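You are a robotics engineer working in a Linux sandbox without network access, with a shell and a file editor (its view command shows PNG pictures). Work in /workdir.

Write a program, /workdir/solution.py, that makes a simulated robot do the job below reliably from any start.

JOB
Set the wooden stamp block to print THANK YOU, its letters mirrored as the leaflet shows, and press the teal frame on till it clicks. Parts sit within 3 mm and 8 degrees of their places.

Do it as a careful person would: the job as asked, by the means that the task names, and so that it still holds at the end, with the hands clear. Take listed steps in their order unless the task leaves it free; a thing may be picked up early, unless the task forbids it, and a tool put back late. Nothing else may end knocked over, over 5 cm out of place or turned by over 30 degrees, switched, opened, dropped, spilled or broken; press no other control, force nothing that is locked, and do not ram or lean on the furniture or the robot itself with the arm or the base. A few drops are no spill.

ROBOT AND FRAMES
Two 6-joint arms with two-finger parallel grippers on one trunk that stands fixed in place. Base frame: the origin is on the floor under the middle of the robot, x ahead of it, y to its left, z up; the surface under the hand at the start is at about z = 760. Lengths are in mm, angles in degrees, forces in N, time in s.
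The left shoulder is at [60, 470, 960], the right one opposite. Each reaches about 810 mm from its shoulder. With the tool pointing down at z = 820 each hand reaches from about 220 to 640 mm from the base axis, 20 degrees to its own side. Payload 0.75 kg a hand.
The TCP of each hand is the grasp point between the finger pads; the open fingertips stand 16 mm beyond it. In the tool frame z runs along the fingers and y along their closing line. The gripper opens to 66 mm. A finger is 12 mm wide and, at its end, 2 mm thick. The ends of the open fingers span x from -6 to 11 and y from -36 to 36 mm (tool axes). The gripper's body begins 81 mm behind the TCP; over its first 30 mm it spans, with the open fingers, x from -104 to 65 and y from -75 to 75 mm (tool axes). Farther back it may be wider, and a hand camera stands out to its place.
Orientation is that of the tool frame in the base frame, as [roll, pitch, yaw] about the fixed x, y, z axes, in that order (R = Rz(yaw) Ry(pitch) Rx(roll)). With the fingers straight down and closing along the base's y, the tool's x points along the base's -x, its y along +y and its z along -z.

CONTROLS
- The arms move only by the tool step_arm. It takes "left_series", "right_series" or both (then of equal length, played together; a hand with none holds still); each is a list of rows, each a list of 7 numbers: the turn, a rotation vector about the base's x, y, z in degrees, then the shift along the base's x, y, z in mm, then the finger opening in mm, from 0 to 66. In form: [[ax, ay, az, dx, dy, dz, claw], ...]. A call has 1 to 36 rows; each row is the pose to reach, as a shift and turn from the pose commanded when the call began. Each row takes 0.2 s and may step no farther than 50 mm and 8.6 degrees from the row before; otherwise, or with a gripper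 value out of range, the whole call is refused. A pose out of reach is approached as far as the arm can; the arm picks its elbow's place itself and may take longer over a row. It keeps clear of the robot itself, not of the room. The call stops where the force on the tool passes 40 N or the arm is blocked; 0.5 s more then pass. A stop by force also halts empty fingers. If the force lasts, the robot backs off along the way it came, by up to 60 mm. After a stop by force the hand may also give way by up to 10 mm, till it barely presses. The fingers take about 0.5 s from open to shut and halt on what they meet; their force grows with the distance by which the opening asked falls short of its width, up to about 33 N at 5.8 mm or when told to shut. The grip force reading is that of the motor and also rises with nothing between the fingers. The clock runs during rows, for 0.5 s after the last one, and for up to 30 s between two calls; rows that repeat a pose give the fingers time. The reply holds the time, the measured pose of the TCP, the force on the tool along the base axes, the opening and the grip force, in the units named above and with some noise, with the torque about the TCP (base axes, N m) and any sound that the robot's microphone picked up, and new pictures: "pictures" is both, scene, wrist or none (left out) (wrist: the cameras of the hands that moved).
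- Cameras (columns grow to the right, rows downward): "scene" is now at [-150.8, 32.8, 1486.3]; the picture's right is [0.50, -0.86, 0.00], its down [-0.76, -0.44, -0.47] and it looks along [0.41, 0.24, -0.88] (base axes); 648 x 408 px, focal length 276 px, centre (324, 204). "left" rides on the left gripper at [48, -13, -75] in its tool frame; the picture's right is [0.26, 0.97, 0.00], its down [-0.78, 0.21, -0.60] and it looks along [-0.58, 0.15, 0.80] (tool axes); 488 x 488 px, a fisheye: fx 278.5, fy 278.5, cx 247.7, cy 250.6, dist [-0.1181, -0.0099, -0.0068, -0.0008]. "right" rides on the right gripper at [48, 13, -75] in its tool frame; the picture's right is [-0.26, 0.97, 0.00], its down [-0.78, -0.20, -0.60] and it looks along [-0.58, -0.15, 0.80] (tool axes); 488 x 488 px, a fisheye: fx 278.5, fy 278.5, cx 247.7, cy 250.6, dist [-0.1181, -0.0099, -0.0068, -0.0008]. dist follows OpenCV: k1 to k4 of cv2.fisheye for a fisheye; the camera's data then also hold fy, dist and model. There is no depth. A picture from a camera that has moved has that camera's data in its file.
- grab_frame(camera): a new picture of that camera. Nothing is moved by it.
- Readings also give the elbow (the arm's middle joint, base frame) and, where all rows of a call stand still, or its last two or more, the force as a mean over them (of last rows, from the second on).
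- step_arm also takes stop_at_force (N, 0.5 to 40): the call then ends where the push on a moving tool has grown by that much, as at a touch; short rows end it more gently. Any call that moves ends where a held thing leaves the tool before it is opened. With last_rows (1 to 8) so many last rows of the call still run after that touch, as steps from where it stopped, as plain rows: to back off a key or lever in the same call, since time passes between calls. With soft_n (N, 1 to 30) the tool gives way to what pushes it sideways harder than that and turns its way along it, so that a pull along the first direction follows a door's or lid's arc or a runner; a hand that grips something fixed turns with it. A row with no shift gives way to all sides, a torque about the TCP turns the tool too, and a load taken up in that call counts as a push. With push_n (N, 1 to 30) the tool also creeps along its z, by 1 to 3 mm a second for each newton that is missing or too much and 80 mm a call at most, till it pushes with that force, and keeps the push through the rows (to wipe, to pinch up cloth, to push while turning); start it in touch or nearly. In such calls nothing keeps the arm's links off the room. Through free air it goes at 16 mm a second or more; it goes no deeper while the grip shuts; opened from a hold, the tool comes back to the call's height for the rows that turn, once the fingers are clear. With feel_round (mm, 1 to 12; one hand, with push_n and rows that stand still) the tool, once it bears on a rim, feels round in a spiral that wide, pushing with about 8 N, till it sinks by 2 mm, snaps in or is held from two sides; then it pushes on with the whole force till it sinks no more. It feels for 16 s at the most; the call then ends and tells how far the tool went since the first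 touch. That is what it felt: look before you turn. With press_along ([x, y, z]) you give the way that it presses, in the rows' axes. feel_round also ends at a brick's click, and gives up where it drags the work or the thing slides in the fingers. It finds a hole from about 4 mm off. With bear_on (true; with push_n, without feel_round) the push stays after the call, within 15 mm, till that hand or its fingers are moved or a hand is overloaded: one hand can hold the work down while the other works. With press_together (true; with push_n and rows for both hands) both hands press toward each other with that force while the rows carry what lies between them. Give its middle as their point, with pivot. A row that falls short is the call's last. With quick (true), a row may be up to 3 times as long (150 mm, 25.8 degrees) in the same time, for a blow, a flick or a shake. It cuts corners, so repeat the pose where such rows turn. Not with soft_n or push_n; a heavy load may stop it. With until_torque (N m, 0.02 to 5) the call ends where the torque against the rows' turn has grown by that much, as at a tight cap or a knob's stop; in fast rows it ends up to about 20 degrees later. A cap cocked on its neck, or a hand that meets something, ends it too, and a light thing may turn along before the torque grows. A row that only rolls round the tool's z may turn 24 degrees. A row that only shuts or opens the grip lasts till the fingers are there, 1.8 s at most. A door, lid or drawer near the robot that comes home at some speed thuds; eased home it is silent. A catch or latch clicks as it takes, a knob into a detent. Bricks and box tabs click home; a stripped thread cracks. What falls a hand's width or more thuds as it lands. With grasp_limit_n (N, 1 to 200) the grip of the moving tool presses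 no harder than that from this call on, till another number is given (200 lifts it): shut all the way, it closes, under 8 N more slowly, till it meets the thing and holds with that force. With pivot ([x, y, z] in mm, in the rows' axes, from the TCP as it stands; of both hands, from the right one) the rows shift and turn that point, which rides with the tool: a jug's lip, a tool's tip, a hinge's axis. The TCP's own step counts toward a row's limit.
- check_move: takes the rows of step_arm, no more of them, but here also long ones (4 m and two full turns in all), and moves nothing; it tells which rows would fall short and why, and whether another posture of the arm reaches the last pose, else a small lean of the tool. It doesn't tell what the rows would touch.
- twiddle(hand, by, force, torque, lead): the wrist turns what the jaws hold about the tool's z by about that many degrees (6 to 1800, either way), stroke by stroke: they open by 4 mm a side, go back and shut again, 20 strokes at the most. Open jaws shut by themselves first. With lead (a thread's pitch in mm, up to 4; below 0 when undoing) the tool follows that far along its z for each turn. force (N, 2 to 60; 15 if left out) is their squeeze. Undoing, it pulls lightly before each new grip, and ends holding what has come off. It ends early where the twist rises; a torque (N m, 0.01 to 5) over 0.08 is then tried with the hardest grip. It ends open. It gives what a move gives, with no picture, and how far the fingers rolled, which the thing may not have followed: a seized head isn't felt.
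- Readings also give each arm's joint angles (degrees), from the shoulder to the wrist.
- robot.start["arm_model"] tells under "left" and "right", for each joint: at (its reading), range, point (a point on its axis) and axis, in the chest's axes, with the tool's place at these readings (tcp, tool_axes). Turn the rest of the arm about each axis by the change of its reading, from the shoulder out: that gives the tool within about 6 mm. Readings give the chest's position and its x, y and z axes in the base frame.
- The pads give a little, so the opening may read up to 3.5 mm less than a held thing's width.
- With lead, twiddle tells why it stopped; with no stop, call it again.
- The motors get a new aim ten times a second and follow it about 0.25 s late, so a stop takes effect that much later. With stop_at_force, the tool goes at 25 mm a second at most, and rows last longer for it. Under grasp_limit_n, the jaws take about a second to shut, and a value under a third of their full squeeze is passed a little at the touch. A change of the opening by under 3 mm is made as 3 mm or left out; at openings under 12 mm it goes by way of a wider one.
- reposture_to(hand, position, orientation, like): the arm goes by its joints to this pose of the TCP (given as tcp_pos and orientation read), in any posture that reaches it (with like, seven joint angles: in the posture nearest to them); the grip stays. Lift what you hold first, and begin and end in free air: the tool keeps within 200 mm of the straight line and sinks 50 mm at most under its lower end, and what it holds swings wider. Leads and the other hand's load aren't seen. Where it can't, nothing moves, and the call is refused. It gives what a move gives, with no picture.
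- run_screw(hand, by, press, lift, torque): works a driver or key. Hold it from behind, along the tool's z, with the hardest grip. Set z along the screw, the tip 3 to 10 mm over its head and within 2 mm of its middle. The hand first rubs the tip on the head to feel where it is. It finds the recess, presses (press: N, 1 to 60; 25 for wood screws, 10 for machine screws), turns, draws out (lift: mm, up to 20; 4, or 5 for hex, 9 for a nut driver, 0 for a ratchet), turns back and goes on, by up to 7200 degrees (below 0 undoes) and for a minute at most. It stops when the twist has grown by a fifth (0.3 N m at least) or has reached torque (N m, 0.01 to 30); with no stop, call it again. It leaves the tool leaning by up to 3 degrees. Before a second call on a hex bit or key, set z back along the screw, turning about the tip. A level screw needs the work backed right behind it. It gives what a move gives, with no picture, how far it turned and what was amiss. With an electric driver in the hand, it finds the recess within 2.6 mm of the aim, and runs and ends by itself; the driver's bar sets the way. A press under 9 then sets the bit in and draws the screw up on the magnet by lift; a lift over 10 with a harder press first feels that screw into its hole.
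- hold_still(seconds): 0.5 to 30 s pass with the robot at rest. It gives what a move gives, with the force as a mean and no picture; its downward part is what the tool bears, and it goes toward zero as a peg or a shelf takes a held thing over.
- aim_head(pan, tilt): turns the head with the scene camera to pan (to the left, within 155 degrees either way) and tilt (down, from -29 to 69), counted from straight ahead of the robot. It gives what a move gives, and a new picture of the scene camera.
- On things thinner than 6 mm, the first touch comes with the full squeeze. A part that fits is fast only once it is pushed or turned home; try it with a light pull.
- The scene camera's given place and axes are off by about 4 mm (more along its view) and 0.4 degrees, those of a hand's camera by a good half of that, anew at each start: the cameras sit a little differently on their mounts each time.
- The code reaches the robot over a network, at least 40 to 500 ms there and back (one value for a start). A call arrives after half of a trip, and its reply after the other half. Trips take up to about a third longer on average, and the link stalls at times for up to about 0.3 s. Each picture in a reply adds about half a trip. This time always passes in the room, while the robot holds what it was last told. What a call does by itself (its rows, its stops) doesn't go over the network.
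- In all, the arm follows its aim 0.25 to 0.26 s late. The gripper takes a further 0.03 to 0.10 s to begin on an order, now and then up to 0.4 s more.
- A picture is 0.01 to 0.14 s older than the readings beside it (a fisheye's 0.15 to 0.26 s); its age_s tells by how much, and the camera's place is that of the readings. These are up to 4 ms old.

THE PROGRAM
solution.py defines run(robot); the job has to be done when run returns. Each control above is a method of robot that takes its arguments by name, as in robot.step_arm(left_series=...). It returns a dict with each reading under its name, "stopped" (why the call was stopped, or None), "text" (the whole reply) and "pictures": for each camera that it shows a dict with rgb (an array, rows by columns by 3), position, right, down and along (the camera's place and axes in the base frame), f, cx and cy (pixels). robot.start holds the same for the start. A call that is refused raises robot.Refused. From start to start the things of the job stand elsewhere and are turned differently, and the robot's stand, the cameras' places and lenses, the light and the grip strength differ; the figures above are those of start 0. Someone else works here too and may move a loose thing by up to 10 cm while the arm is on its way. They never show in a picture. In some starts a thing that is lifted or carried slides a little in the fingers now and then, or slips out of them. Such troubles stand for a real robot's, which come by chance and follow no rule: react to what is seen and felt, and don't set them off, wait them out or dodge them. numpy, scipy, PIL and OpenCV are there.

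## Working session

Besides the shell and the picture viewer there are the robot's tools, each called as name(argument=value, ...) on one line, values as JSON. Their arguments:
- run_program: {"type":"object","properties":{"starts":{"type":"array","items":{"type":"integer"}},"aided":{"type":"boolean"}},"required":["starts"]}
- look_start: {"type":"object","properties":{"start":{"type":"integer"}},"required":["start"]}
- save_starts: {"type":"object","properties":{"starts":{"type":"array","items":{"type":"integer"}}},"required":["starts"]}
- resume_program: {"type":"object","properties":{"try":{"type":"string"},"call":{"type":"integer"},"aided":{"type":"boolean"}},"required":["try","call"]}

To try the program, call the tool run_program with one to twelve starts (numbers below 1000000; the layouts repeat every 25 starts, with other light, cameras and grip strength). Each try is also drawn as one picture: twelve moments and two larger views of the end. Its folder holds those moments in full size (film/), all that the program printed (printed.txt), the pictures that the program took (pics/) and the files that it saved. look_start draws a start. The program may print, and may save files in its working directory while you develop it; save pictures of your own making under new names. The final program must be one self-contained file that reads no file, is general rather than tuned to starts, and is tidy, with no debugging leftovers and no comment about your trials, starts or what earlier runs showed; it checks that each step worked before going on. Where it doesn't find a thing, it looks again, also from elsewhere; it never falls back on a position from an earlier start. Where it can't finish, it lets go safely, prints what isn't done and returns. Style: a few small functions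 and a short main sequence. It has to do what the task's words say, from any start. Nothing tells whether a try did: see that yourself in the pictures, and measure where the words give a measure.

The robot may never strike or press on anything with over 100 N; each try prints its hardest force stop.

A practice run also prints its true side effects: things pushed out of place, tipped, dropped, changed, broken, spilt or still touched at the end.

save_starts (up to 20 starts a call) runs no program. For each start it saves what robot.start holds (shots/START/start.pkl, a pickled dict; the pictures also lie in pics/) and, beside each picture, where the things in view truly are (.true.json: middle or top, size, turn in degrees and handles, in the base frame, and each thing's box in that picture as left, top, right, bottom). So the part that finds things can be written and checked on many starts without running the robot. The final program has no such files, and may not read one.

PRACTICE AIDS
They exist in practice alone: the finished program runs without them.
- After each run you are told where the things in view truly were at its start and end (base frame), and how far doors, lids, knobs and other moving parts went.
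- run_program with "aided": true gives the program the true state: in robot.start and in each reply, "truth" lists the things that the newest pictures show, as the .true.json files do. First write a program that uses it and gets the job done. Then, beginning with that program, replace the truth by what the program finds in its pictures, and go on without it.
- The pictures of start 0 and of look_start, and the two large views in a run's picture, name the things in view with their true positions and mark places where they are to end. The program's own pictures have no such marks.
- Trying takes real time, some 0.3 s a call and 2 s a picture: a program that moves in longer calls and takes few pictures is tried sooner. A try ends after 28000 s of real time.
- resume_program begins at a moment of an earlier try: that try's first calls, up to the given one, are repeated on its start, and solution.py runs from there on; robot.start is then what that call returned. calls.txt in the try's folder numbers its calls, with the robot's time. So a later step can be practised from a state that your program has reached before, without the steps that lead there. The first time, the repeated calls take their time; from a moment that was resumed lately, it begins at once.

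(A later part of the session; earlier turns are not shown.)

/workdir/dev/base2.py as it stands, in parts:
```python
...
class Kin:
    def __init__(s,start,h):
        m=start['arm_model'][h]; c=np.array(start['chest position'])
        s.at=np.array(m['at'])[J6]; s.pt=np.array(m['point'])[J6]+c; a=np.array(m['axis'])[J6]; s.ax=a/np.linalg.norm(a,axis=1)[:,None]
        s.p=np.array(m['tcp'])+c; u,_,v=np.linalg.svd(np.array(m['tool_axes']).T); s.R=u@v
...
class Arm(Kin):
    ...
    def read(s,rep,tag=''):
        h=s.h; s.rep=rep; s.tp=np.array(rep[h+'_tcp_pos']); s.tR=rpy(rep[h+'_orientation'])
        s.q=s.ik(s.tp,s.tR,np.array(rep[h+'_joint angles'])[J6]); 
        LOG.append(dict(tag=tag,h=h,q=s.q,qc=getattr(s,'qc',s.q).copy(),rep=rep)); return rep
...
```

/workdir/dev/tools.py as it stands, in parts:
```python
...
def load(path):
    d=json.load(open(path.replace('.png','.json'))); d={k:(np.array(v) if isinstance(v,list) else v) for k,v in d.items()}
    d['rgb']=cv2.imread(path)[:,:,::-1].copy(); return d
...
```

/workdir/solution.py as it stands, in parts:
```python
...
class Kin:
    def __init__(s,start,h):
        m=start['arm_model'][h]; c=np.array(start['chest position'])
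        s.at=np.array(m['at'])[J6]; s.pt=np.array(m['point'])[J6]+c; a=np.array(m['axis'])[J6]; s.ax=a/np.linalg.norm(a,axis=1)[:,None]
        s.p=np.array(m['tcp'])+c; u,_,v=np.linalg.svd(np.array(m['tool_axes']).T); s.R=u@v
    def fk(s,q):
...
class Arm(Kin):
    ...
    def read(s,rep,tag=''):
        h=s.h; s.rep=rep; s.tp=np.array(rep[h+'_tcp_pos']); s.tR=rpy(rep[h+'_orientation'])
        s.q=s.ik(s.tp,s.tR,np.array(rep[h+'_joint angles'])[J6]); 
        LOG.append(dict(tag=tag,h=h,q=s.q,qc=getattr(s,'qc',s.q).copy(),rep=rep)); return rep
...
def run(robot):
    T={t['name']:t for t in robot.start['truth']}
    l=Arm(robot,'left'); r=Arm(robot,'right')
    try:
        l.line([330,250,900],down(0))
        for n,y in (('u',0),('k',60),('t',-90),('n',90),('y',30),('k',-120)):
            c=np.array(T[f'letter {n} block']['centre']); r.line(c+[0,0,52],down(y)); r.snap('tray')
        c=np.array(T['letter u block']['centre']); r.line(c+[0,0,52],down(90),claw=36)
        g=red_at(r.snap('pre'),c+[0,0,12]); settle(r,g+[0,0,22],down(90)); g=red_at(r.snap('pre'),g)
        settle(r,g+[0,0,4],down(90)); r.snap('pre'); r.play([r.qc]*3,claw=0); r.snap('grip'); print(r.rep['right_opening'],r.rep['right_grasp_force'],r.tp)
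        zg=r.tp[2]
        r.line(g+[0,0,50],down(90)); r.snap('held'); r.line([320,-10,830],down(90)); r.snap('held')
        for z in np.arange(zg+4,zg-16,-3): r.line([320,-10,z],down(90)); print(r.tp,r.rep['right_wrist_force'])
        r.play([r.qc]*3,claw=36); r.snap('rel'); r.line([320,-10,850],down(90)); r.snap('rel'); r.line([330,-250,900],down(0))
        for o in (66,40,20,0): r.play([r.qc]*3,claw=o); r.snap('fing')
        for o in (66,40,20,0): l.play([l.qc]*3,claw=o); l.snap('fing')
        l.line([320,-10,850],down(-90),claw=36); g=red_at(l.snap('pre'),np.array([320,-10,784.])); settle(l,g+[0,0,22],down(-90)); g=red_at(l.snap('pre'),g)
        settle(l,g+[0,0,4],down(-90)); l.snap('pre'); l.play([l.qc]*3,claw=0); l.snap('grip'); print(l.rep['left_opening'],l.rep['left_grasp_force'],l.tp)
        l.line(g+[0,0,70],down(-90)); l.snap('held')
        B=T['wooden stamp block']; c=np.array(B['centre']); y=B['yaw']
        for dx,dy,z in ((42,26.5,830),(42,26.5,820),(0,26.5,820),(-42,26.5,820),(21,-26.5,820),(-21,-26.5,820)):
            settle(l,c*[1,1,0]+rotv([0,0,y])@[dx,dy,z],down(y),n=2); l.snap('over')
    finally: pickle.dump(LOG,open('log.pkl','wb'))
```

View /tmp/a.png

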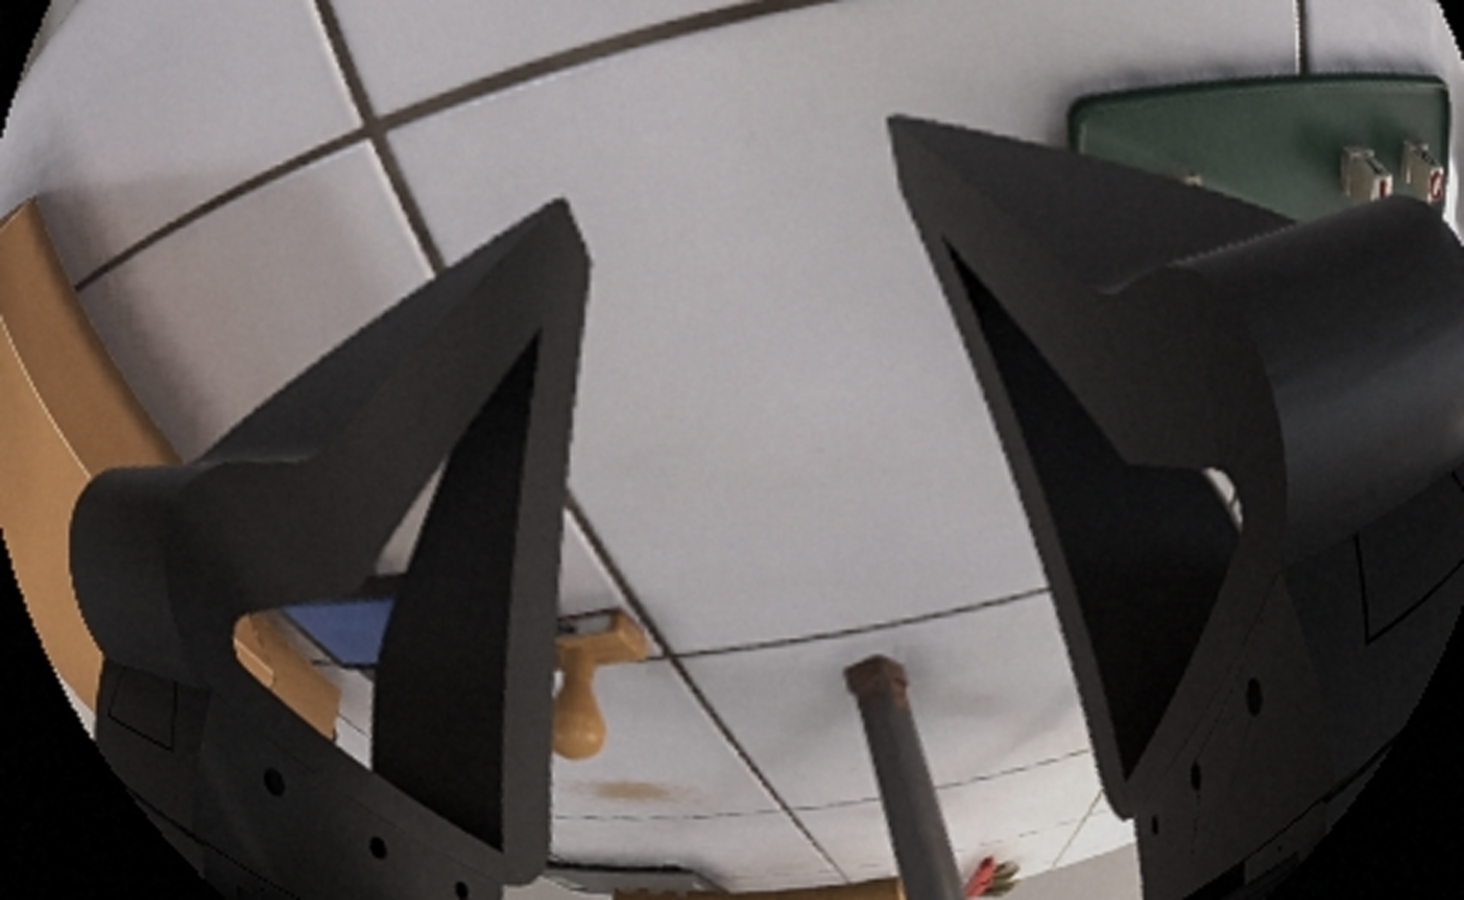

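```bash
mkdir -p /workdir/src; cd /workdir/src; cat > a_head.py <<'E'
"""Set THANK YOU, mirrored, in the stamp block and press the keeper frame on.

Lengths are in mm and angles in degrees; poses are 4 x 4 matrices. The hand
cameras measure each part against its place, as the arms' readings are only
good for short steps.
"""
import math

import cv2
import numpy as np
from scipy.ndimage import gaussian_filter1d
from scipy.spatial.transform import Rotation

E
cat > b_geom.py <<'E'

# ---------------------------------------------------------------- poses

inv = np.linalg.inv
norm = np.linalg.norm
UP = np.array([0.0, 0.0, 1.0])


def pose(shift=(0, 0, 0), turn=(0, 0, 0)):
    """A pose from a shift and a rotation vector."""
    T = np.eye(4)
    T[:3, :3] = Rotation.from_rotvec(np.array(turn, float), degrees=True).as_matrix()
    T[:3, 3] = shift
    return T


def flat(x, y, z, yaw=0.0):
    return pose((x, y, z), (0, 0, yaw))


def pose_of_axes(origin, axes):
    u, _, v = np.linalg.svd(np.column_stack(axes))
    T = pose(origin)
    T[:3, :3] = u @ v
    return T


def turn_of(T):
    return Rotation.from_matrix(T[:3, :3]).as_rotvec(degrees=True)


def yaw_of(T):
    return math.degrees(math.atan2(T[1, 0] - T[0, 1], T[0, 0] + T[1, 1]))


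def tilt_of(T):
    return math.degrees(math.acos(np.clip(T[2, 2], -1, 1)))


def wrap(angle, period=360):
    return (angle + period / 2) % period - period / 2


def put(T, points):
    return np.asarray(points, float) @ T[:3, :3].T + T[:3, 3]


def unit(v):
    return v / (norm(v, axis=-1, keepdims=True) + 1e-9)

E
cat > d_fit.py <<'E'

# ---------------------------------------------------------------- pictures

class View:
    """A picture with its camera, and a mask of what stands in the way."""

    def __init__(self, picture):
        self.lens = picture
        self.rgb = np.asarray(picture["rgb"], np.float32)
        self.camera = pose_of_axes(picture["position"], [picture[k] for k in ("right", "down", "along")])
        self.hidden = np.zeros(self.rgb.shape[:2], np.float32)

    def pixels(self, points):
        lens, p = self.lens, put(inv(self.camera), points)
        side = norm(p[..., :2], axis=-1) + 1e-9
        angle = np.minimum(np.arctan2(side, p[..., 2]), 1.35)
        if "dist" in lens:
            radius = angle * (1 + sum(k * angle ** (2 * i + 2) for i, k in enumerate(lens["dist"])))
        else:
            radius = np.tan(angle)
        scale = lens["f"], lens.get("fy", lens["f"])
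        return p[..., :2] * (radius / side)[..., None] * scale + (lens["cx"], lens["cy"])

    def sample(self, image, uv, outside=0):
        return cv2.remap(image, uv.astype(np.float32), None, cv2.INTER_LINEAR,
                         borderValue=(outside,) * 3)

    def outline_mask(self, corners, margin):
        """The pixels of the convex body with these corners."""
        corners = np.asarray(corners, float)
        share = np.linspace(0, 1, 7)[:, None, None, None]
        uv = self.pixels(corners[:, None] * share + corners[None] * (1 - share)).reshape(-1, 2)
        mask = np.zeros(self.hidden.shape, np.uint8)
        cv2.fillConvexPoly(mask, cv2.convexHull(np.int32(uv.round())), 1)
        return cv2.dilate(mask, cv2.getStructuringElement(cv2.MORPH_ELLIPSE, (2 * margin + 1,) * 2))


def edge_peaks(view, uv, normal, tint, reach):
    """Offsets and strengths of the clearest edges across each outline point."""
    steps = np.arange(-reach - 3, reach + 3.1, 0.5)
    line = uv[:, None] + steps[:, None] * normal[:, None]
    along = (normal[:, ::-1] * (1, -1))[:, None]
    colours = sum(view.sample(view.rgb, line + k * along) for k in (-1.2, 0, 1.2)) / 3
    slope = -2 * gaussian_filter1d(colours, 1.6, axis=1, order=1)
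    slope = np.where(tint.any(1)[:, None], np.einsum("nsc,nc->ns", slope, tint), norm(slope, axis=2) / 2)
    contrast = slope / (gaussian_filter1d(colours.max(2), 4, axis=1) + 25)
    a, b, c = slope[:, :-2], slope[:, 1:-1], slope[:, 2:]
    peak = (b > a) & (b >= c) & (abs(steps[1:-1]) <= reach) & (view.sample(view.hidden, line, 1)[:, 1:-1] < 0.5)
    offset = steps[1:-1] + 0.25 * (a - c) / np.where(peak, a - 2 * b + c, -1)
    contrast = np.where(peak, np.maximum(contrast[:, 1:-1], 0), 0)
    best = np.argsort(-contrast, axis=1)[:, :4]
    contrast = np.take_along_axis(contrast, best, 1)
    return np.take_along_axis(offset, best, 1), contrast ** 2 / (contrast ** 2 + 0.045 ** 2)


def seen_outline(view, T, edges):
    """The model's visible outline: pixels, outward normals, tints, pixels per unit of pose."""
    point, face_a, face_b, tint = edges.transpose(1, 0, 2)
    sight = unit(put(inv(T), view.camera[:3, 3]) - point)
    cos_a, cos_b = (face_a * sight).sum(1), (face_b * sight).sum(1)
    uv = view.pixels(put(T, point))
    keep = (np.minimum(cos_a, cos_b) < 0.04) & (np.maximum(cos_a, cos_b) > 0.15)
    keep &= view.sample(view.hidden, uv[None], 1)[0] < 0.5
    flow = np.stack([view.pixels(put(T, point + step)) - uv for step in np.eye(3) * 0.1], 2) * 10
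    normal = unit(np.einsum("nij,nj->ni", flow, np.cross(face_a, face_b)))[:, ::-1] * (1, -1)
    gain = np.einsum("ni,nij->nj", normal, flow)
    sign = np.sign((gain * np.where((cos_a < cos_b)[:, None], face_a, face_b)).sum(1))[:, None]
    gain = np.hstack([gain, np.radians(np.cross(point, gain))]) * sign
    return uv[keep], (normal * sign)[keep], tint[keep], gain[keep]


def fit(view, T, edges, spread):
    """Lay a model on the picture's edges, near T; spread is T's doubt (3 shifts, 3 turns).

    Gives the pose and the share of the outline that found an edge.
    """
    spread, total, share = np.array(spread, float), np.zeros(6), 0.0
    guesses = np.random.default_rng(0).normal(size=(120, 6)) * spread
    guesses[0] = 0
    for width, count in ((1, 120), (0.4, 40), (0.1, 1)):
        uv, normal, tint, gain = seen_outline(view, T, edges)
        if len(uv) < 12:
            return T, 0.0
        doubt = float(np.median(norm(gain * spread, axis=1))) * width
        offset, strength = edge_peaks(view, uv, normal, tint, int(min(30, 4 + 2.5 * doubt)))
        step = guesses[:count] * width
        for radius in np.geomspace(max(1.2, min(5, 0.7 * doubt)), 0.8, 7):
            miss = offset - (step @ gain.T)[..., None]
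            vote = strength * np.exp(-0.5 * (miss / radius) ** 2)
            weight = vote.max(2) / radius ** 2
            miss = (vote * miss).sum(2) / (vote.sum(2) + 1e-9)
            lhs = (weight[:, None] * gain.T) @ gain + np.diag(spread ** -2)
            rhs = (weight * miss) @ gain - (total + step) / spread ** 2
            step = step + np.linalg.solve(lhs, rhs[..., None])[..., 0]
        best = np.argmax(vote.max(2).sum(1) - 0.5 * (((total + step) / spread) ** 2).sum(1))
        T, total, share = T @ pose(step[best, :3], step[best, 3:]), total + step[best], vote[best].max(1).mean()
    return T, float(share)

E
cat > c_model.py <<'E'

# ---------------------------------------------------------------- shapes

TABLE = 760.0
BLOCK_HEIGHT, POCKET_DEPTH, LETTER_HEIGHT = 24.0, 5.5, 24.0
# How a colour changes from outside an outline to inside it; ANY is any change.
WOOD, BRIGHT, DARK, RED, TEAL, ANY = ((0.8, 0, -0.8), (0.5, 0.5, 0), (-0.33, -0.33, -0.33),
                                      (1, -1, 0), (-1, 0.5, 0.5), (0, 0, 0))


def rectangle(half_x, half_y, x=0, y=0):
    return np.array([(-1, -1), (1, -1), (1, 1), (-1, 1)]) * (half_x, half_y) + (x, y)


def arc(half_x, half_y, start, end, y=0):
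    angle = np.radians(np.linspace(start, end, 1 + abs(end - start) // 20))
    return [(half_x * math.cos(a), y + half_y * math.sin(a)) for a in angle]


def box(half_x, half_y, low, high):
    return np.array([(x, y, z) for x, y in rectangle(half_x, half_y) for z in (low, high)], float)


def edge(start, end, face_a, face_b, tint, gap):
    """Points along an edge, each with its two faces' normals and its tint."""
    start, end = np.array(start, float), np.array(end, float)
    count = max(1, int(norm(end - start) / gap) - 1)
    return [(start + (end - start) * (k + 1) / (count + 1), face_a, face_b, tint) for k in range(count)]


def rim(polygon, z, tint, gap, facing=UP):
    """The edges between a level face and its walls; a hole runs clockwise."""
    corners = np.array([(x, y, z) for x, y in polygon], float)
    return [point for a, b in zip(corners, np.roll(corners, -1, 0))
            for point in edge(a, b, facing, unit(np.cross(b - a, UP)), tint, gap)]


def uprights(half_x, half_y, low, high, tint, gap):
    return [point for x, y in rectangle(half_x, half_y)
            for point in edge((x, y, low), (x, y, high), (np.sign(x), 0, 0), (0, np.sign(y), 0), tint, gap)]


# The raised letters as seen from above, that is mirrored.
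GLYPHS = {
    "T": [[(-1.5, -6.8), (1.5, -6.8), (1.5, 4.6), (6.1, 4.6), (6.1, 6.8), (-6.1, 6.8), (-6.1, 4.6), (-1.5, 4.6)]],
    "H": [[(-5.8, -6.8), (-3, -6.8), (-3, -0.9), (3, -0.9), (3, -6.8), (5.8, -6.8), (5.8, 6.8), (3, 6.8),
           (3, 1.4), (-3, 1.4), (-3, 6.8), (-5.8, 6.8)]],
    "A": [[(-6.1, -6.8), (-3.6, -6.8), (-2.5, -3.3), (2.5, -3.3), (3.6, -6.8), (6.1, -6.8), (1.6, 6.8),
           (-1.6, 6.8)], [(-1.8, -1.1), (0, 4.7), (1.8, -1.1)]],
    "N": [[(-5.8, -6.8), (-2.5, -6.8), (3.3, 3.6), (3.3, -6.8), (5.8, -6.8), (5.8, 6.8), (2.5, 6.8),
           (-3.3, -3.6), (-3.3, 6.8), (-5.8, 6.8)]],
    "K": [[(6, -6.8), (6, 6.8), (3.2, 6.8), (3.2, 0.7), (-2.6, 6.8), (-5.7, 6.8), (-0.3, 1.2), (-6.2, -6.8),
           (-3, -6.8), (1.6, -0.6), (3.2, -1.9), (3.2, -6.8)]],
    "Y": [[(-1.3, -6.8), (1.3, -6.8), (1.3, -1.2), (6, 6.8), (3.2, 6.8), (0, 1), (-3.2, 6.8), (-6, 6.8),
           (-1.3, -1.2)]],
    "O": [arc(6.2, 6.9, 0, 340), arc(3.7, 4.7, 340, 0)],
    "U": [arc(5.9, 5.4, 180, 360, -1.6) + [(5.9, 6.8), (3.1, 6.8)] + arc(3.1, 3.2, 360, 180, -1.6)
          + [(-3.1, 6.8), (-5.9, 6.8)]],
}
BODY = (7.0, 7.9)
FOOT = 3.5
LETTER_BODY = (rim(rectangle(9, 9), 0, ANY, 1, -UP) + uprights(9, 9, 0, FOOT, ANY, 1)
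               + uprights(*BODY, FOOT, 23, ANY, 2) + rim(rectangle(*BODY), 23, ANY, 2))
LETTERS = {name: np.array(LETTER_BODY + [p for part in parts for p in rim(part, LETTER_HEIGHT, RED, 0.8)])
           for name, parts in GLYPHS.items()}
BLOCK = np.array(rim(rectangle(59, 44), 0, WOOD, 3) + rim(rectangle(59, 44), -BLOCK_HEIGHT, WOOD, 6, -UP)
                 + uprights(59, 44, -BLOCK_HEIGHT, 0, WOOD, 4)
                 + [p for x in range(-42, 43, 21) for y in (-26.5, 26.5)
                    for p in rim(rectangle(9.75, 9.75, x, y)[::-1], 0, BRIGHT, 2.4)])

E
cat > /workdir/dev/lib.py <<'E'
import glob,pickle,json,sys,os,time
for _f in sorted(glob.glob('/workdir/src/[a-z]_*.py')): exec(compile(open(_f).read(),_f,'exec'))
from scipy.optimize import least_squares
np.set_printoptions(precision=2, suppress=True, linewidth=170)
def wr(f,im): cv2.imwrite(f,np.ascontiguousarray(np.clip(im,0,255).astype(np.uint8)[:,:,::-1]))
def loadpic(path):
    d=json.load(open(path.replace('.png','.json'))); d={k:(np.array(v) if isinstance(v,list) else v) for k,v in d.items()}
    d['rgb']=cv2.imread(path)[:,:,::-1].copy(); return d
def draw(view,items,box=None,s=2,gamma=1.0):
    x0,y0,x1,y1=box or (0,0,view.rgb.shape[1],view.rgb.shape[0])
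    im=255*(view.rgb/255)**gamma; im[...,2]+=view.hidden*40
    M=np.array([[s,0,(-x0+.5)*s-.5],[0,s,(-y0+.5)*s-.5]],float)
    im=np.clip(cv2.warpAffine(im,M,((x1-x0)*s,(y1-y0)*s),flags=cv2.INTER_CUBIC),0,255).astype(np.uint8)
    for T,E in items:
        uv=seen_outline(view,T,E)[0]
        for u in uv@M[:,:2].T+M[:,2]: cv2.circle(im,(int(u[0]*16),int(u[1]*16)),16,(0,255,0),-1,cv2.LINE_AA,4)
    return im
def sheet(ims,nc,f='/tmp/a.png'):
    ims=list(ims); h=max(i.shape[0] for i in ims); w=max(i.shape[1] for i in ims)
    ims=[cv2.copyMakeBorder(np.ascontiguousarray(i),0,h-i.shape[0],0,w-i.shape[1],0) for i in ims]
    while len(ims)%nc: ims.append(ims[0]*0)
    wr(f,np.vstack([np.hstack(ims[i:i+nc]) for i in range(0,len(ims),nc)]))
def six(T): return np.r_[T[:3,3],turn_of(T)]
def label(im,t):
    im=np.ascontiguousarray(im); cv2.putText(im,t,(3,14),0,0.5,(0,0,0),3); cv2.putText(im,t,(3,14),0,0.5,(255,255,0),1); return im
E
cat > /tmp/t.py <<'E'
import sys; sys.path.insert(0,'/workdir/dev')
from lib import *
D=[(st,e) for st in (0,1) for e in pickle.load(open(f'/tmp/p9_{st}.pkl','rb')) if e['tag']=='fing']
keys=sorted({(st,e['h']) for st,e in D})
def fingers(g,op):
    xa,xb,t0,xa0,xb0,t1=g; E=[]
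    for s in (-1,1):
        y=s*op/2; A=np.array([xa,y,16]);B=np.array([xb,y,16]);A0=np.array([xa0,y,-30]);B0=np.array([xb0,y,-30])
        o=np.array([0,s,0]); A1=A+o*t0; B1=B+o*t0; A2=A0+o*t1
        fa=unit(np.cross(A-A0,[0,1,0])); fa*=np.sign(fa[0]); fb=unit(np.cross(B-B0,[0,1,0])); fb*=-np.sign(fb[0])
        fo=unit(np.cross(A1-A2,[1,0,0])); fo*=s*np.sign(fo[1])
        ln=lambda a,b,n,f1,f2:[(a+(b-a)*k,f1,f2,DARK) for k in np.linspace(.1,.9,n)]
        E+=ln(A,B,6,-o,UP)+ln(B,B0,14,-o,fb)+ln(A,A0,14,-o,fa)+ln(A1,A2,14,fa,fo)
    return np.array(E)
g=np.array([7.5,-2.5,1,20,-11,14.]); off={k:np.array([2,0,-2.,0,0,0]) for k in keys}
V=[]
for st,e in D:
    T=pose(e['tp']); T[:3,:3]=e['Rt']; V.append((View(e['pic']),T,(st,e['h']),e['op']))
V=[v for v in V if v[3]>10]
for reach in (25,12,6,3,2):
    obs=[]
    for v,T,k,op in V:
        E=fingers(g,op); To=T@pose(off[k][:3],off[k][3:]); idx=[];n=[];t=[]
        for i in range(len(E)):
            uv,nn,tint,gain=seen_outline(v,To,E[i:i+1])
            if len(uv):
                o,s=edge_peaks(v,uv,nn,tint,reach)
                if s[0,0]>.8: idx.append(i);n.append(nn[0]);t.append(uv[0]+nn[0]*o[0,0])
        obs.append((idx,np.array(n),np.array(t)))
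    def f(x):
        r=[]
        for (v,T,k,op),(idx,n,t) in zip(V,obs):
            o=x[6+6*keys.index(k):][:6]; r+=list(((v.pixels(put(T@pose(o[:3],o[3:]),fingers(x[:6],op)[idx,0]))-t)*n).sum(1))
        O=x[6:].reshape(-1,6)
        return np.r_[r,(O[:,:3]/4).ravel(),(O[:,3:]/.5).ravel()]
    s=least_squares(f,np.r_[g,np.ravel([off[k] for k in keys])],loss='soft_l1',f_scale=.5,max_nfev=12)
    g=s.x[:6]; off={k:s.x[6+6*i:][:6] for i,k in enumerate(keys)}; print(reach,g,np.median(abs(s.fun)),len(s.fun))
print(off)
sheet([draw(v,[(T@pose(off[k][:3],off[k][3:]),fingers(g,op))],(60,140,430,380),1) for v,T,k,op in V],4)
E
python3 /tmp/t.py
```

```text
25 [ 9.26 -0.78 -0.18 19.3  -6.51 18.99] 0.6090457719211142 647
12 [ 8.84 -1.25  1.22 18.69 -6.75 19.92] 0.34260250822902905 695
6 [ 8.78 -1.31  1.38 18.31 -7.64 20.38] 0.24996707034576102 653
3 [ 8.71 -1.35  1.55 18.33 -7.7  20.08] 0.229927925118522 631
2 [ 8.7  -1.43  1.61 18.36 -7.55 20.01] 0.20853356768529938 598
{(0, 'left'): array([ 0.98, -0.84,  1.45, -0.73, -0.06, -0.34]), (0, 'right'): array([ 0.44,  0.79, -2.1 ,  1.07,  0.06,  0.36]), (1, 'left'): array([-2.15, -2.27, -0.9 , -0.64, -0.24, -0.17]), (1, 'right'): array([ 0.15, -1.11,  1.37,  1.36,  0.24,  0.54])}
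```

View /tmp/a.png

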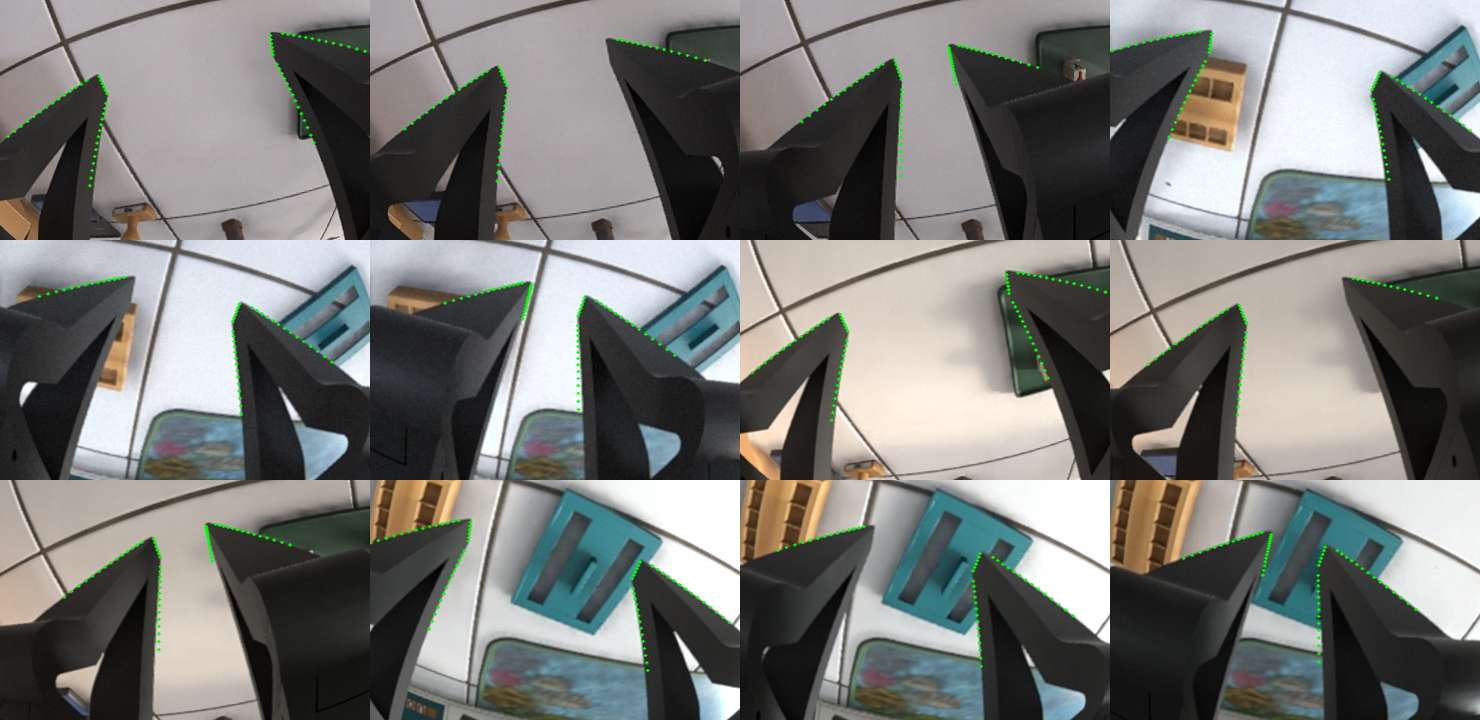

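```bash
cd /workdir/dev; python3 - <<'E'
s=open('/tmp/t.py').read()
s=s.replace("xa,xb,t0,xa0,xb0,t1=g","xa,xb,t0,xa0,xb0,t1,yb=g").replace("A0=np.array([xa0,y,-30]);B0=np.array([xb0,y,-30])","A0=np.array([xa0,y+s*yb,-30]);B0=np.array([xb0,y+s*yb,-30])")
s=s.replace("g=np.array([7.5,-2.5,1,20,-11,14.]); off={k:np.array([2,0,-2.,0,0,0])","g=np.array([8.7,-1.4,1.6,18.4,-7.5,19,1.]); off={k:np.array([0,0,0.,0,0,0])").replace("x[6+6*","x[7+6*").replace("x[:6]","x[:7]").replace("x[6:]","x[7:]")
s=s[:s.index('sheet([')]+'''
E=fingers(g,66); R=[]
for st in range(27):
    S=pickle.load(open(f'/workdir/shots/{st}/start.pkl','rb'))
    for h in ('left','right'):
        T=pose(S[h+'_tcp_pos']); T[:3,:3]=Rotation.from_euler('xyz',S[h+'_orientation'],degrees=True).as_matrix()
        v=View(S['pictures'][h]); T1,q=fit(v,T,E,(2.5,2.5,2.5,.3,.3,.3)); R.append(np.r_[six(inv(T)@T1),q,(inv(T1)@v.camera)[:3,3]])
R=np.array(R); print(R[:14]); print(R[::2].mean(0),R[::2].std(0)); print(R[1::2].mean(0),R[1::2].std(0),R[:,6].min())
'''
open('/tmp/t2.py','w').write(s)
E
time python3 /tmp/t2.py
```

```text
25 [  9.27  -0.76   0.39  18.27 -12.04  19.15   2.22] 0.4512845723665904 709
12 [  8.9   -0.71   1.36  18.55 -14.    17.81   2.71] 0.38383124037870453 697
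6 [  8.77  -1.09   1.61  18.01 -13.86  18.93   2.54] 0.2872683076789132 669
3 [  8.78  -1.07   1.64  17.82 -13.58  19.53   2.37] 0.2654758460736131 648
2 [  8.77  -1.04   1.68  17.71 -13.79  19.82   2.38] 0.2506517504672861 643
{(0, 'left'): array([ 0.88, -0.24,  1.57,  0.88, -0.06,  0.71]), (0, 'right'): array([ 0.42,  0.21, -2.09, -0.49,  0.  , -0.69]), (1, 'left'): array([-2.11, -2.05, -1.34, -0.05, -0.18,  0.11]), (1, 'right'): array([ 0.24, -1.61,  1.03, -0.15,  0.21, -0.48])}
[[  0.83  -0.62   1.39  -0.43  -0.15  -0.11   0.82  47.65 -10.15 -76.67]
 [  0.5    1.18  -2.58   0.5    0.06   0.09   0.77  47.35  11.71 -73.98]
 [ -2.35  -1.76  -1.18  -0.44  -0.09  -0.11   0.74  50.41 -10.69 -74.11]
 [  0.03  -1.22   0.86   0.36   0.08   0.     0.66  48.27  13.1  -76.8 ]
 [  1.56  -0.27  -2.    -0.47  -0.17  -0.14   0.78  46.06 -12.45 -73.23]
 [  2.86   2.48   0.3    0.29  -0.07   0.23   0.71  45.42   9.63 -75.96]
 [  0.6   -0.25  -2.83  -0.51  -0.04  -0.11   0.76  47.6  -12.6  -72.36]
 [ -0.21   1.86  -1.82   0.36  -0.06   0.11   0.82  48.53   9.9  -74.96]
 [  0.84  -3.18   1.83  -0.26  -0.12  -0.13   0.81  47.85  -9.63 -77.14]
 [ -0.5   -1.93   1.09   0.35  -0.03   0.21   0.75  48.73  14.26 -77.73]
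 [ -1.85  -0.07   2.34  -0.25  -0.06  -0.23   0.82  49.78 -11.02 -77.56]
 [  2.01   4.43  -5.91   0.43   0.02   0.01   0.76  45.55   8.18 -70.28]
 [ -0.42  -1.36  -0.15  -0.25  -0.01  -0.07   0.65  48.25 -10.23 -74.84]
 [ -0.95   0.74  -2.26   0.4   -0.08   0.14   0.69  48.31  11.48 -73.97]]
[ -0.03  -0.53  -0.    -0.34  -0.1   -0.13   0.74  48.18 -11.46 -75.24] [1.74 1.81 2.29 0.12 0.08 0.07 0.07 1.74 1.4  2.22]
[  0.53   0.72  -1.67   0.38   0.01   0.16   0.73  47.42  11.46 -74.56] [1.99 1.77 2.69 0.12 0.06 0.11 0.04 1.85 1.59 2.67] 0.6066133976100729
real	0m9.929s
user	0m12.377s
sys	0m0.277s
```

```bash
cd /workdir/src; cat >> c_model.py <<'E'

def finger(side, opening):
    """Corners of a wedge finger in the tool frame: inner and outer, at the tip and 46 mm back."""
    return np.array([(x, side * (opening / 2 + y), z) for x, y, z in (
        (8.8, 0, 16), (-1, 0, 16), (8.8, 1.7, 16), (-1, 1.7, 16),
        (17.7, 2.4, -30), (-13.8, 2.4, -30), (17.7, 22.2, -30), (-13.8, 22.2, -30))])


def finger_edges(opening):
    edges = []
    for side in (-1, 1):
        c = finger(side, opening)
        inner, outer = unit(np.array((0, -side, -0.05))), unit(np.array((0, side, 0.45)))
        front, back = unit(np.array((1, 0, 0.19))), unit(np.array((-1, 0, 0.28)))
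        edges += (edge(c[0], c[1], inner, UP, DARK, 1) + edge(c[1], (c[1] + c[5]) / 2, inner, back, DARK, 2)
                  + edge(c[2], (c[2] + c[6]) / 2, front, outer, DARK, 2))
    return np.array(edges)


def hand_parts(opening):
    """Convex pieces of the gripper that its own camera sees."""
    parts = []
    for side in (-1, 1):
        knuckle = [(x, side * (opening / 2 + y), z) for y in (1.5, 32)
                   for x, z in ((18, -30), (28, -36), (36, -52), (30, -72), (-20, -72), (-14, -30))]
        parts += [finger(side, opening), knuckle]
    return parts

E
cat > e_hand.py <<'E'

# ---------------------------------------------------------------- the hands

class Trouble(Exception):
    """A step did not work."""


JOINTS = [0, 1, 3, 4, 5, 6]
DOWN = pose(turn=(0, 180, 0))


class Hand:
    """One arm: its kinematics, its friction, its camera.

    A joint trails its command by a lag that depends on the way it turns. The
    lags are learnt on the way and added to every command.
    """

    def __init__(self, robot, side):
        start, model = robot.start, robot.start["arm_model"][side]
        chest = pose_of_axes(start["chest position"], start["chest axes"])
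        self.robot, self.side = robot, side
        self.zero, self.limits = np.array(model["at"])[JOINTS], np.array(model["range"])[JOINTS]
        self.pivots = put(chest, model["point"])[JOINTS]
        self.axes = unit(np.array(model["axis"])[JOINTS] @ chest[:3, :3].T)
        self.tool = chest @ pose_of_axes(model["tcp"], model["tool_axes"])
        self.skew = np.eye(3)
        self.claw = 66.0
        self.read(start)
        self.command = self.joints.copy()
        self.lag = np.array([[-1], [1]]) * [0.22, 1.0, 0.45, 0.3, 0.4, 0.3]
        view = View(start["pictures"][side])
        fingers, share = fit(view, self.pose, finger_edges(self.opening), (2.5, 2.5, 2.5, 0.1, 0.1, 0.1))
        self.mount = inv(fingers if share > 0.45 else self.pose) @ view.camera

    def chain(self, joints):
        """The tool's pose and its change per degree of each joint."""
        T, axes, pivots = np.eye(4), [], []
        for axis, pivot, angle in zip(self.axes, self.pivots, joints - self.zero):
            axes.append(T[:3, :3] @ axis)
            pivots.append(put(T, pivot))
            link = pose(turn=axis * angle)
            link[:3, 3] = pivot - link[:3, :3] @ pivot
            T = T @ link
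        T = T @ self.tool
        return T, np.vstack([np.radians(np.cross(axes, T[:3, 3] - pivots)).T, np.transpose(axes)])

    def solve(self, target, joints):
        joints = np.array(joints, float)
        for _ in range(30):
            T, jacobian = self.chain(joints)
            step = np.linalg.lstsq(jacobian, np.r_[target[:3, 3] - T[:3, 3], turn_of(target @ inv(T))], rcond=None)[0]
            joints += step * min(1, 20 / (abs(step).max() + 1e-9))
            if abs(step).max() < 1e-3:
                return joints
        return None

    def joints_for(self, target):
        """The joint angles for a pose, or None where it is out of easy reach."""
        target = target.copy()
        target[:3, :3] = self.skew.T @ target[:3, :3]
        joints = self.solve(target, self.joints)
        if joints is None:
            return None
        joints[5] = wrap(joints[5])
        inside = (joints > self.limits[:, 0] + 4) & (joints < self.limits[:, 1] - 4)
        return joints if inside.all() else None

    def read(self, reply):
        side = self.side
        self.pose = pose(reply[side + "_tcp_pos"])
        self.pose[:3, :3] = Rotation.from_euler("xyz", reply[side + "_orientation"], degrees=True).as_matrix()
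        joints = np.array(reply[side + "_joint angles"])[JOINTS]
        finer = self.solve(self.pose, joints)
        self.joints = joints if finer is None else finer
        self.pose[:3, :3] = self.skew @ self.pose[:3, :3]
        self.opening, self.force = reply[side + "_opening"], reply[side + "_wrist_force"][2]
        self.reply = reply

    def play(self, commands):
        """Send joint commands as rows; a stop leaves the command where the arm is."""
        for first in range(0, len(commands), 36):
            start = self.chain(self.command)[0]
            poses = [self.chain(q)[0] for q in commands[first:first + 36]]
            rows = [[*map(float, turn_of(T @ inv(start))), *map(float, T[:3, 3] - start[:3, 3]), float(self.claw)]
                    for T in poses]
            self.read(self.robot.step_arm(**{self.side + "_series": rows}))
            self.command = commands[first:first + 36][-1].copy()
            if self.reply["stopped"] or "out of reach" in self.reply["text"]:
                self.command = self.joints + self.lag.mean(0)
                raise Trouble(f"the {self.side} arm was stopped: {self.reply['stopped'] or 'out of reach'}")

    def follow(self, path, learn=True):
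        """Lead the joints along a path, each command ahead by its joint's lag."""
        before, last, way = self.joints, self.joints, np.zeros(6)
        lag, commands = self.command - self.joints, []
        for joints in path:
            way = np.where(abs(joints - last) > 0.004, np.sign(joints - last), way)
            wanted = np.where(way > 0, self.lag[1], np.where(way < 0, self.lag[0], lag))
            if not commands:
                commands.append(before + (lag + wanted) / 2)
            lag, last = wanted, joints
            commands.append(joints + lag)
        self.play(commands + commands[-1:])
        if learn:
            side = (way > 0).astype(int)
            change = (self.command - self.joints - self.lag[side, range(6)]) * abs(way)
            both = (abs(last - before) > 1.5) | (len(path) > 4)
            self.lag[side, range(6)] += change
            self.lag[1 - side, range(6)] += change * both

    def move(self, target, speed=25):
        """Go straight to a pose, starting and ending gently."""
        goal = self.joints_for(target)
        if goal is None:
            raise Trouble(f"out of the {self.side} arm's reach")
        start, shift = self.pose[:3, 3], target[:3, 3] - self.pose[:3, 3]
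        turn = goal - self.joints
        rows = math.ceil(1.3 * max(norm(shift) / speed, (abs(turn[[0, 3, 4, 5]]).sum()) / 5.5, 0.1))
        path = []
        for share in np.arange(1, rows) / rows:
            share -= 0.3 * math.sin(2 * math.pi * share) / (2 * math.pi)
            guess = self.joints + turn * share
            T = self.chain(guess)[0]
            T[:3, 3] = start + shift * share
            joints = self.solve(T, guess)
            path.append(guess if joints is None else joints)
        self.follow(path + [goal])

    def shift(self, step, point=(0, 0, 0), learn=True):
        """Move a point of the tool by a short step, with the wrist's joints at rest."""
        T, jacobian = self.chain(self.joints)
        jacobian = jacobian[:3, :3] + np.radians(np.cross(jacobian[3:, :3].T, T[:3, :3] @ point)).T
        turn = np.r_[np.linalg.solve(jacobian, step), 0, 0, 0]
        turn[:3] *= abs(turn[:3]) * norm(jacobian, axis=0) > 0.12
        rows = math.ceil(norm(step) / 3 + 1e-6)
        self.follow([self.joints + turn * (k + 1) / rows for k in range(rows)], learn)

    def settle(self, target, near=1.0, point=(0, 0, 0), speed=25):
        """Bring the tool to a pose, till a point of it reads within near of its place."""
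        for attempt in range(8):
            miss = put(target, point) - put(self.pose, point)
            if attempt < 3 and (norm(turn_of(target @ inv(self.pose))) > max(1.0, near) or norm(miss) > 6):
                self.move(target, speed)
            elif norm(miss * (1, 1, 0.5)) > near:
                self.shift(miss, point)
            else:
                return

    def grip(self, opening):
        self.claw = opening
        self.play([self.command] * 4)

    def look(self):
        view = View(self.robot.grab_frame(camera=self.side)["pictures"][self.side])
        view.camera = self.pose @ self.mount
        for part in hand_parts(self.opening):
            view.hidden = np.maximum(view.hidden, view.outline_mask(put(self.pose, part), 3))
        return view

    def level(self, lying, trust=1.0):
        """Correct the read lean of the tool by a thing that lies flat; gives the thing's new pose."""
        centre = self.pose[:3, 3]
        turn = pose(centre, np.degrees(np.cross(lying[:3, 2], UP)) * trust) @ pose(-centre)
        self.skew, self.pose = turn[:3, :3] @ self.skew, turn @ self.pose
        return turn @ lying

E
cat > ../dev/x1.py <<'E'
import pickle
def run(robot):
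    L=[]; rng=np.random.default_rng(1)
    h=Hand(robot,'left'); print(h.limits.tolist())
    f=h.follow
    def follow(path,learn=True):
        q0=h.joints.copy(); c0=h.command.copy(); lag=h.lag.copy(); f(path,learn); L.append(dict(q0=q0,c0=c0,goal=path[-1],c=h.command.copy(),q=h.joints.copy(),lag=lag,n=len(path),T=h.pose.copy()))
    h.follow=follow
    P=np.array([3,0,28.]); out=[]
    try:
      for k in range(12):
        T=flat(rng.uniform(400,500),rng.uniform(100,200),880,rng.uniform(-120,40))@DOWN
        h.move(T); e0=put(h.pose,P)-put(T,P)
        T=flat(*rng.normal(size=2)*2,-18)@T; h.settle(T,0.6,P)
        T=flat(*rng.normal(size=2)*.7,-6)@T; n=len(L); h.settle(T,0.25,P); n=len(L)-n; e1=put(h.pose,P)-put(T,P)
        T=flat(0,0,-2.5)@T; h.shift(put(T,P)-put(h.pose,P),P); e2=put(h.pose,P)-put(T,P)
        print(e0.round(1),n,e1.round(2),e2.round(2),turn_of(T@inv(h.pose)).round(1))
        h.move(flat(0,0,40)@T)
    finally: pickle.dump(L,open('log.pkl','wb'))
E
cat a_*.py b_*.py c_*.py d_*.py e_*.py ../dev/x1.py > ../solution.py
```

```text
(no output)
```

run_program(starts=[0,1], aided=true)

```text
start 0: the program ran to its end; ended at 324 s after 205 calls; force stops 0; side effects: none; picture: runs/010_start0/film.png
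truly, at the start (base frame, mm): wooden stamp block middle [437.0, 171.0, 772.0], turned -90.0 degrees; letter a block middle [470.0, 22.0, 776.0], turned -90.0 degrees; letter h block middle [470.0, -26.0, 776.0], turned -90.0 degrees; letter k block middle [470.0, -74.0, 776.0], turned -90.0 degrees; letter n block middle [470.0, -122.0, 776.0], turned -90.0 degrees; letter o block middle [420.0, 22.0, 776.0], turned -90.0 degrees; letter t block middle [420.0, -26.0, 776.0], turned -90.0 degrees; letter u block middle [420.0, -74.0, 776.0], turned -90.0 degrees; letter y block middle [420.0, -122.0, 776.0], turned -90.0 degrees; teal keeper frame middle [369.0, 420.0, 770.0], turned 148.0 degrees; green type tray middle [445.0, -50.0, 765.0], turned -90.0 degrees; scalloped lunch box front wall middle [363.0, -452.0, 913.0], turned to 71.9 degrees (shut 0.0, open 90.0); scalloped lunch box left front flap middle [457.0, -479.0, 900.0], turned to 82.5 degrees (shut 0.0, open 90.0); scalloped lunch box right front flap middle [272.0, -487.0, 899.0], turned to 82.6 degrees (shut 0.0, open 90.0); rubber stamp middle [605.0, -395.0, 799.0], turned -82.0 degrees; scalloped lunch box middle [365.0, -503.0, 820.0], turned -178.0 degrees
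truly, at the end (base frame, mm): wooden stamp block middle [487.0, 214.0, 772.0], turned -90.0 degrees; letter a block middle [470.0, 22.0, 776.0], turned -90.0 degrees; letter h block middle [470.0, -26.0, 776.0], turned -90.0 degrees; letter k block middle [470.0, -74.0, 776.0], turned -90.0 degrees; letter n block middle [470.0, -122.0, 776.0], turned -90.0 degrees; letter o block middle [420.0, 22.0, 776.0], turned -90.0 degrees; letter t block middle [420.0, -26.0, 776.0], turned -90.0 degrees; letter u block middle [420.0, -74.0, 776.0], turned -90.0 degrees; letter y block middle [420.0, -122.0, 776.0], turned -90.0 degrees; teal keeper frame middle [369.0, 420.0, 770.0], turned 148.0 degrees; green type tray middle [445.0, -50.0, 765.0], turned -90.0 degrees; scalloped lunch box front wall middle [363.0, -452.0, 913.0], turned to 71.9 degrees (shut 0.0, open 90.0); lid stamp leaflet middle [804.0, 285.0, 896.0], turned -88.0 degrees; scalloped lunch box left front flap middle [457.0, -479.0, 900.0], turned to 82.5 degrees (shut 0.0, open 90.0); scalloped lunch box right front flap middle [272.0, -487.0, 899.0], turned to 82.6 degrees (shut 0.0, open 90.0); rubber stamp middle [605.0, -395.0, 799.0], turned -82.0 degrees
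truly, parts that move: scalloped lunch box front wall turns from 0 (shut) to 90 (open) degrees: 71.9 at the start, 71.9 to 71.9 on the way, 71.9 at the end; scalloped lunch box left front flap turns from 0 (shut) to 90 (open) degrees: 82.5 at the start, 82.5 to 82.5 on the way, 82.5 at the end; scalloped lunch box right front flap turns from 0 (shut) to 90 (open) degrees: 82.6 at the start, 82.6 to 82.6 on the way, 82.6 at the end
[[-175.0, 175.0], [-104.0, 70.0], [2.0, 178.0], [-175.0, 175.0], [-105.0, 126.0], [-175.0, 175.0]]
[-1.4  2.5 -4.5] 8 [-1.32 -0.73 -0.78] [ 1.22  0.29 -1.68] [-0.3 -0.4 -0.3]
[ 2.4 -2.1  3.8] 8 [-2.66  2.66 -2.29] [-0.92  0.34 -1.49] [-0.4 -0.3 -0.5]
[ 2.3  0.4 -1.7] 8 [-0.06 -2.91  0.2 ] [0.6  0.21 1.11] [-0.2 -0.7 -0.3]
[ 5.1 -3.8  6.8] 8 [ 0.61 -0.81  0.49] [ 0.42  0.14 -0.8 ] [ 0.  -0.  -0.4]
[ 1.4 -4.2  7. ] 8 [ 0.9  -0.64  0.72] [-0.08  1.44 -0.94] [-0.9 -0.7 -0.1]
[-1.   0.2 -3. ] 8 [-1.04  0.94  1.52] [-1.28  1.07  0.02] [-0.2 -0.3 -0.2]
[0.5 0.4 2.2] 8 [ 0.71 -1.17  0.91] [ 0.16  0.09 -1.08] [-0.5 -0.4 -0.1]
[ 0.1 -3.   5.2] 8 [0.01 0.05 1.31] [-1.24 -0.42  1.13] [-0.3 -0.5  0.2]
[0.4 1.2 2.8] 8 [0.97 0.32 0.11] [-1.59  0.94 -2.27] [-0.1 -0.7 -0.2]
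[ 0.1 -1.4  1.5] 8 [ 0.22  0.02 -0.09] [ 0.53 -0.17  0.91] [-0.  -0.3 -0.6]
[-0.2  1.9  1.3] 8 [ 2.23 -2.38  0.02] [-1.15  0.61 -1.56] [-0.4 -0.9 -0.2]
[-2.2  0.7 -2.7] 8 [-0.06  0.21 -1.29] [-2.41  0.94 -3.16] [-0.5 -0.9 -0. ]

start 1: the program ran to its end; ended at 384 s after 207 calls; force stops 0; side effects: none; picture: runs/010_start1/film.png
truly, at the start (base frame, mm): wooden stamp block middle [396.0, 110.0, 772.0], turned -8.0 degrees; letter a block middle [470.0, -28.0, 776.0], turned -90.0 degrees; letter h block middle [470.0, -76.0, 776.0], turned -90.0 degrees; letter k block middle [470.0, -124.0, 776.0], turned -90.0 degrees; letter n block middle [470.0, -172.0, 776.0], turned -90.0 degrees; letter o block middle [420.0, -28.0, 776.0], turned -90.0 degrees; letter t block middle [420.0, -76.0, 776.0], turned -90.0 degrees; letter u block middle [420.0, -124.0, 776.0], turned -90.0 degrees; letter y block middle [420.0, -172.0, 776.0], turned -90.0 degrees; teal keeper frame middle [399.0, 288.0, 770.0], turned -8.0 degrees; scalloped lunch box front wall middle [363.0, -502.0, 913.0], turned to 71.9 degrees (shut 0.0, open 90.0); green type tray middle [445.0, -100.0, 765.0], turned -90.0 degrees; scalloped lunch box right front flap middle [272.0, -537.0, 899.0], turned to 82.6 degrees (shut 0.0, open 90.0); scalloped lunch box middle [365.0, -553.0, 820.0], turned -178.0 degrees; rubber stamp middle [605.0, -445.0, 799.0], turned -82.0 degrees; scalloped lunch box right wall middle [265.0, -579.0, 845.0], turned to 69.4 degrees (shut 0.0, open 90.0)
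truly, at the end (base frame, mm): wooden stamp block middle [473.0, 105.0, 772.0], turned -7.0 degrees; letter a block middle [470.0, -28.0, 776.0], turned -90.0 degrees; letter h block middle [470.0, -76.0, 776.0], turned -90.0 degrees; letter k block middle [470.0, -124.0, 776.0], turned -90.0 degrees; letter n block middle [470.0, -172.0, 776.0], turned -90.0 degrees; letter o block middle [420.0, -28.0, 776.0], turned -90.0 degrees; letter t block middle [420.0, -76.0, 776.0], turned -90.0 degrees; letter u block middle [420.0, -124.0, 776.0], turned -90.0 degrees; letter y block middle [420.0, -172.0, 776.0], turned -90.0 degrees; teal keeper frame middle [399.0, 288.0, 770.0], turned -8.0 degrees; scalloped lunch box front wall middle [363.0, -502.0, 913.0], turned to 71.9 degrees (shut 0.0, open 90.0); lid stamp leaflet middle [801.0, 229.0, 896.0], turned -84.0 degrees; green type tray middle [445.0, -100.0, 765.0], turned -90.0 degrees; scalloped lunch box right front flap middle [272.0, -537.0, 899.0], turned to 82.6 degrees (shut 0.0, open 90.0); scalloped lunch box middle [365.0, -553.0, 820.0], turned -178.0 degrees; scalloped lunch box right wall middle [265.0, -579.0, 845.0], turned to 69.4 degrees (shut 0.0, open 90.0)
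truly, parts that move: scalloped lunch box front wall turns from 0 (shut) to 90 (open) degrees: 71.9 at the start, 71.9 to 71.9 on the way, 71.9 at the end; scalloped lunch box right front flap turns from 0 (shut) to 90 (open) degrees: 82.6 at the start, 82.6 to 82.6 on the way, 82.6 at the end; scalloped lunch box right wall turns from 0 (shut) to 90 (open) degrees: 69.4 at the start, 69.4 to 69.4 on the way, 69.4 at the end
[[-175.0, 175.0], [-104.0, 70.0], [2.0, 178.0], [-175.0, 175.0], [-105.0, 126.0], [-175.0, 175.0]]
[-0.1  1.5 -1.1] 8 [ 0.07 -0.99  0.51] [2.45 0.11 0.11] [-0.2 -0.7 -0.5]
[-0.5 -5.3  0.4] 8 [-0.86  0.24 -1.32] [-1.51  1.07 -2.51] [ 0.  -0.4 -0.7]
[-0.1 -0.1 -1.1] 8 [-0.01 -1.52  2.2 ] [-0.33  0.63 -2.48] [-0.4 -0.9 -0.3]
[ 6.7 -1.2  4.6] 8 [-0.65  0.76 -0.61] [-0.85  1.21 -0.6 ] [-0.3 -0.1  0.2]
[-3.8  1.2  1.4] 8 [ 0.68 -1.25  1.19] [ 1.81 -0.42  1.29] [0.1 0.1 0.3]
[ 0.1  1.1 -3.2] 6 [ 0.24  0.02 -0.09] [-1.5  -0.53 -0.38] [-0.4 -0.2  0.3]
[ 4.4 -1.8  4.9] 8 [ 0.59 -0.67  0.2 ] [-1.37  1.55  1.11] [-0.1 -0.1 -0.8]
[ 3.2 -2.4  3.6] 8 [ 2.33 -1.21  3.28] [-2.69  2.   -3.87] [-0.3 -0.6  0.7]
[ 6.  -3.8  6.5] 8 [-1.48 -1.38  1.09] [-0.65  0.39  1.38] [0.  0.4 0. ]
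[0.4 0.1 6. ] 8 [-0.61 -0.33 -1.47] [ 0.15 -0.16  0.43] [-0.4 -0.3 -0. ]
[-0.1 -0.1  4.3] 8 [ 0.04 -0.64 -0.39] [0.08 0.01 0.41] [-0.5 -0.4  0.6]
[-1.5  1.8 -2.5] 8 [ 0.89  1.41 -1.08] [0.99 1.2  1.32] [ 0.  -0.3  0.1]
```

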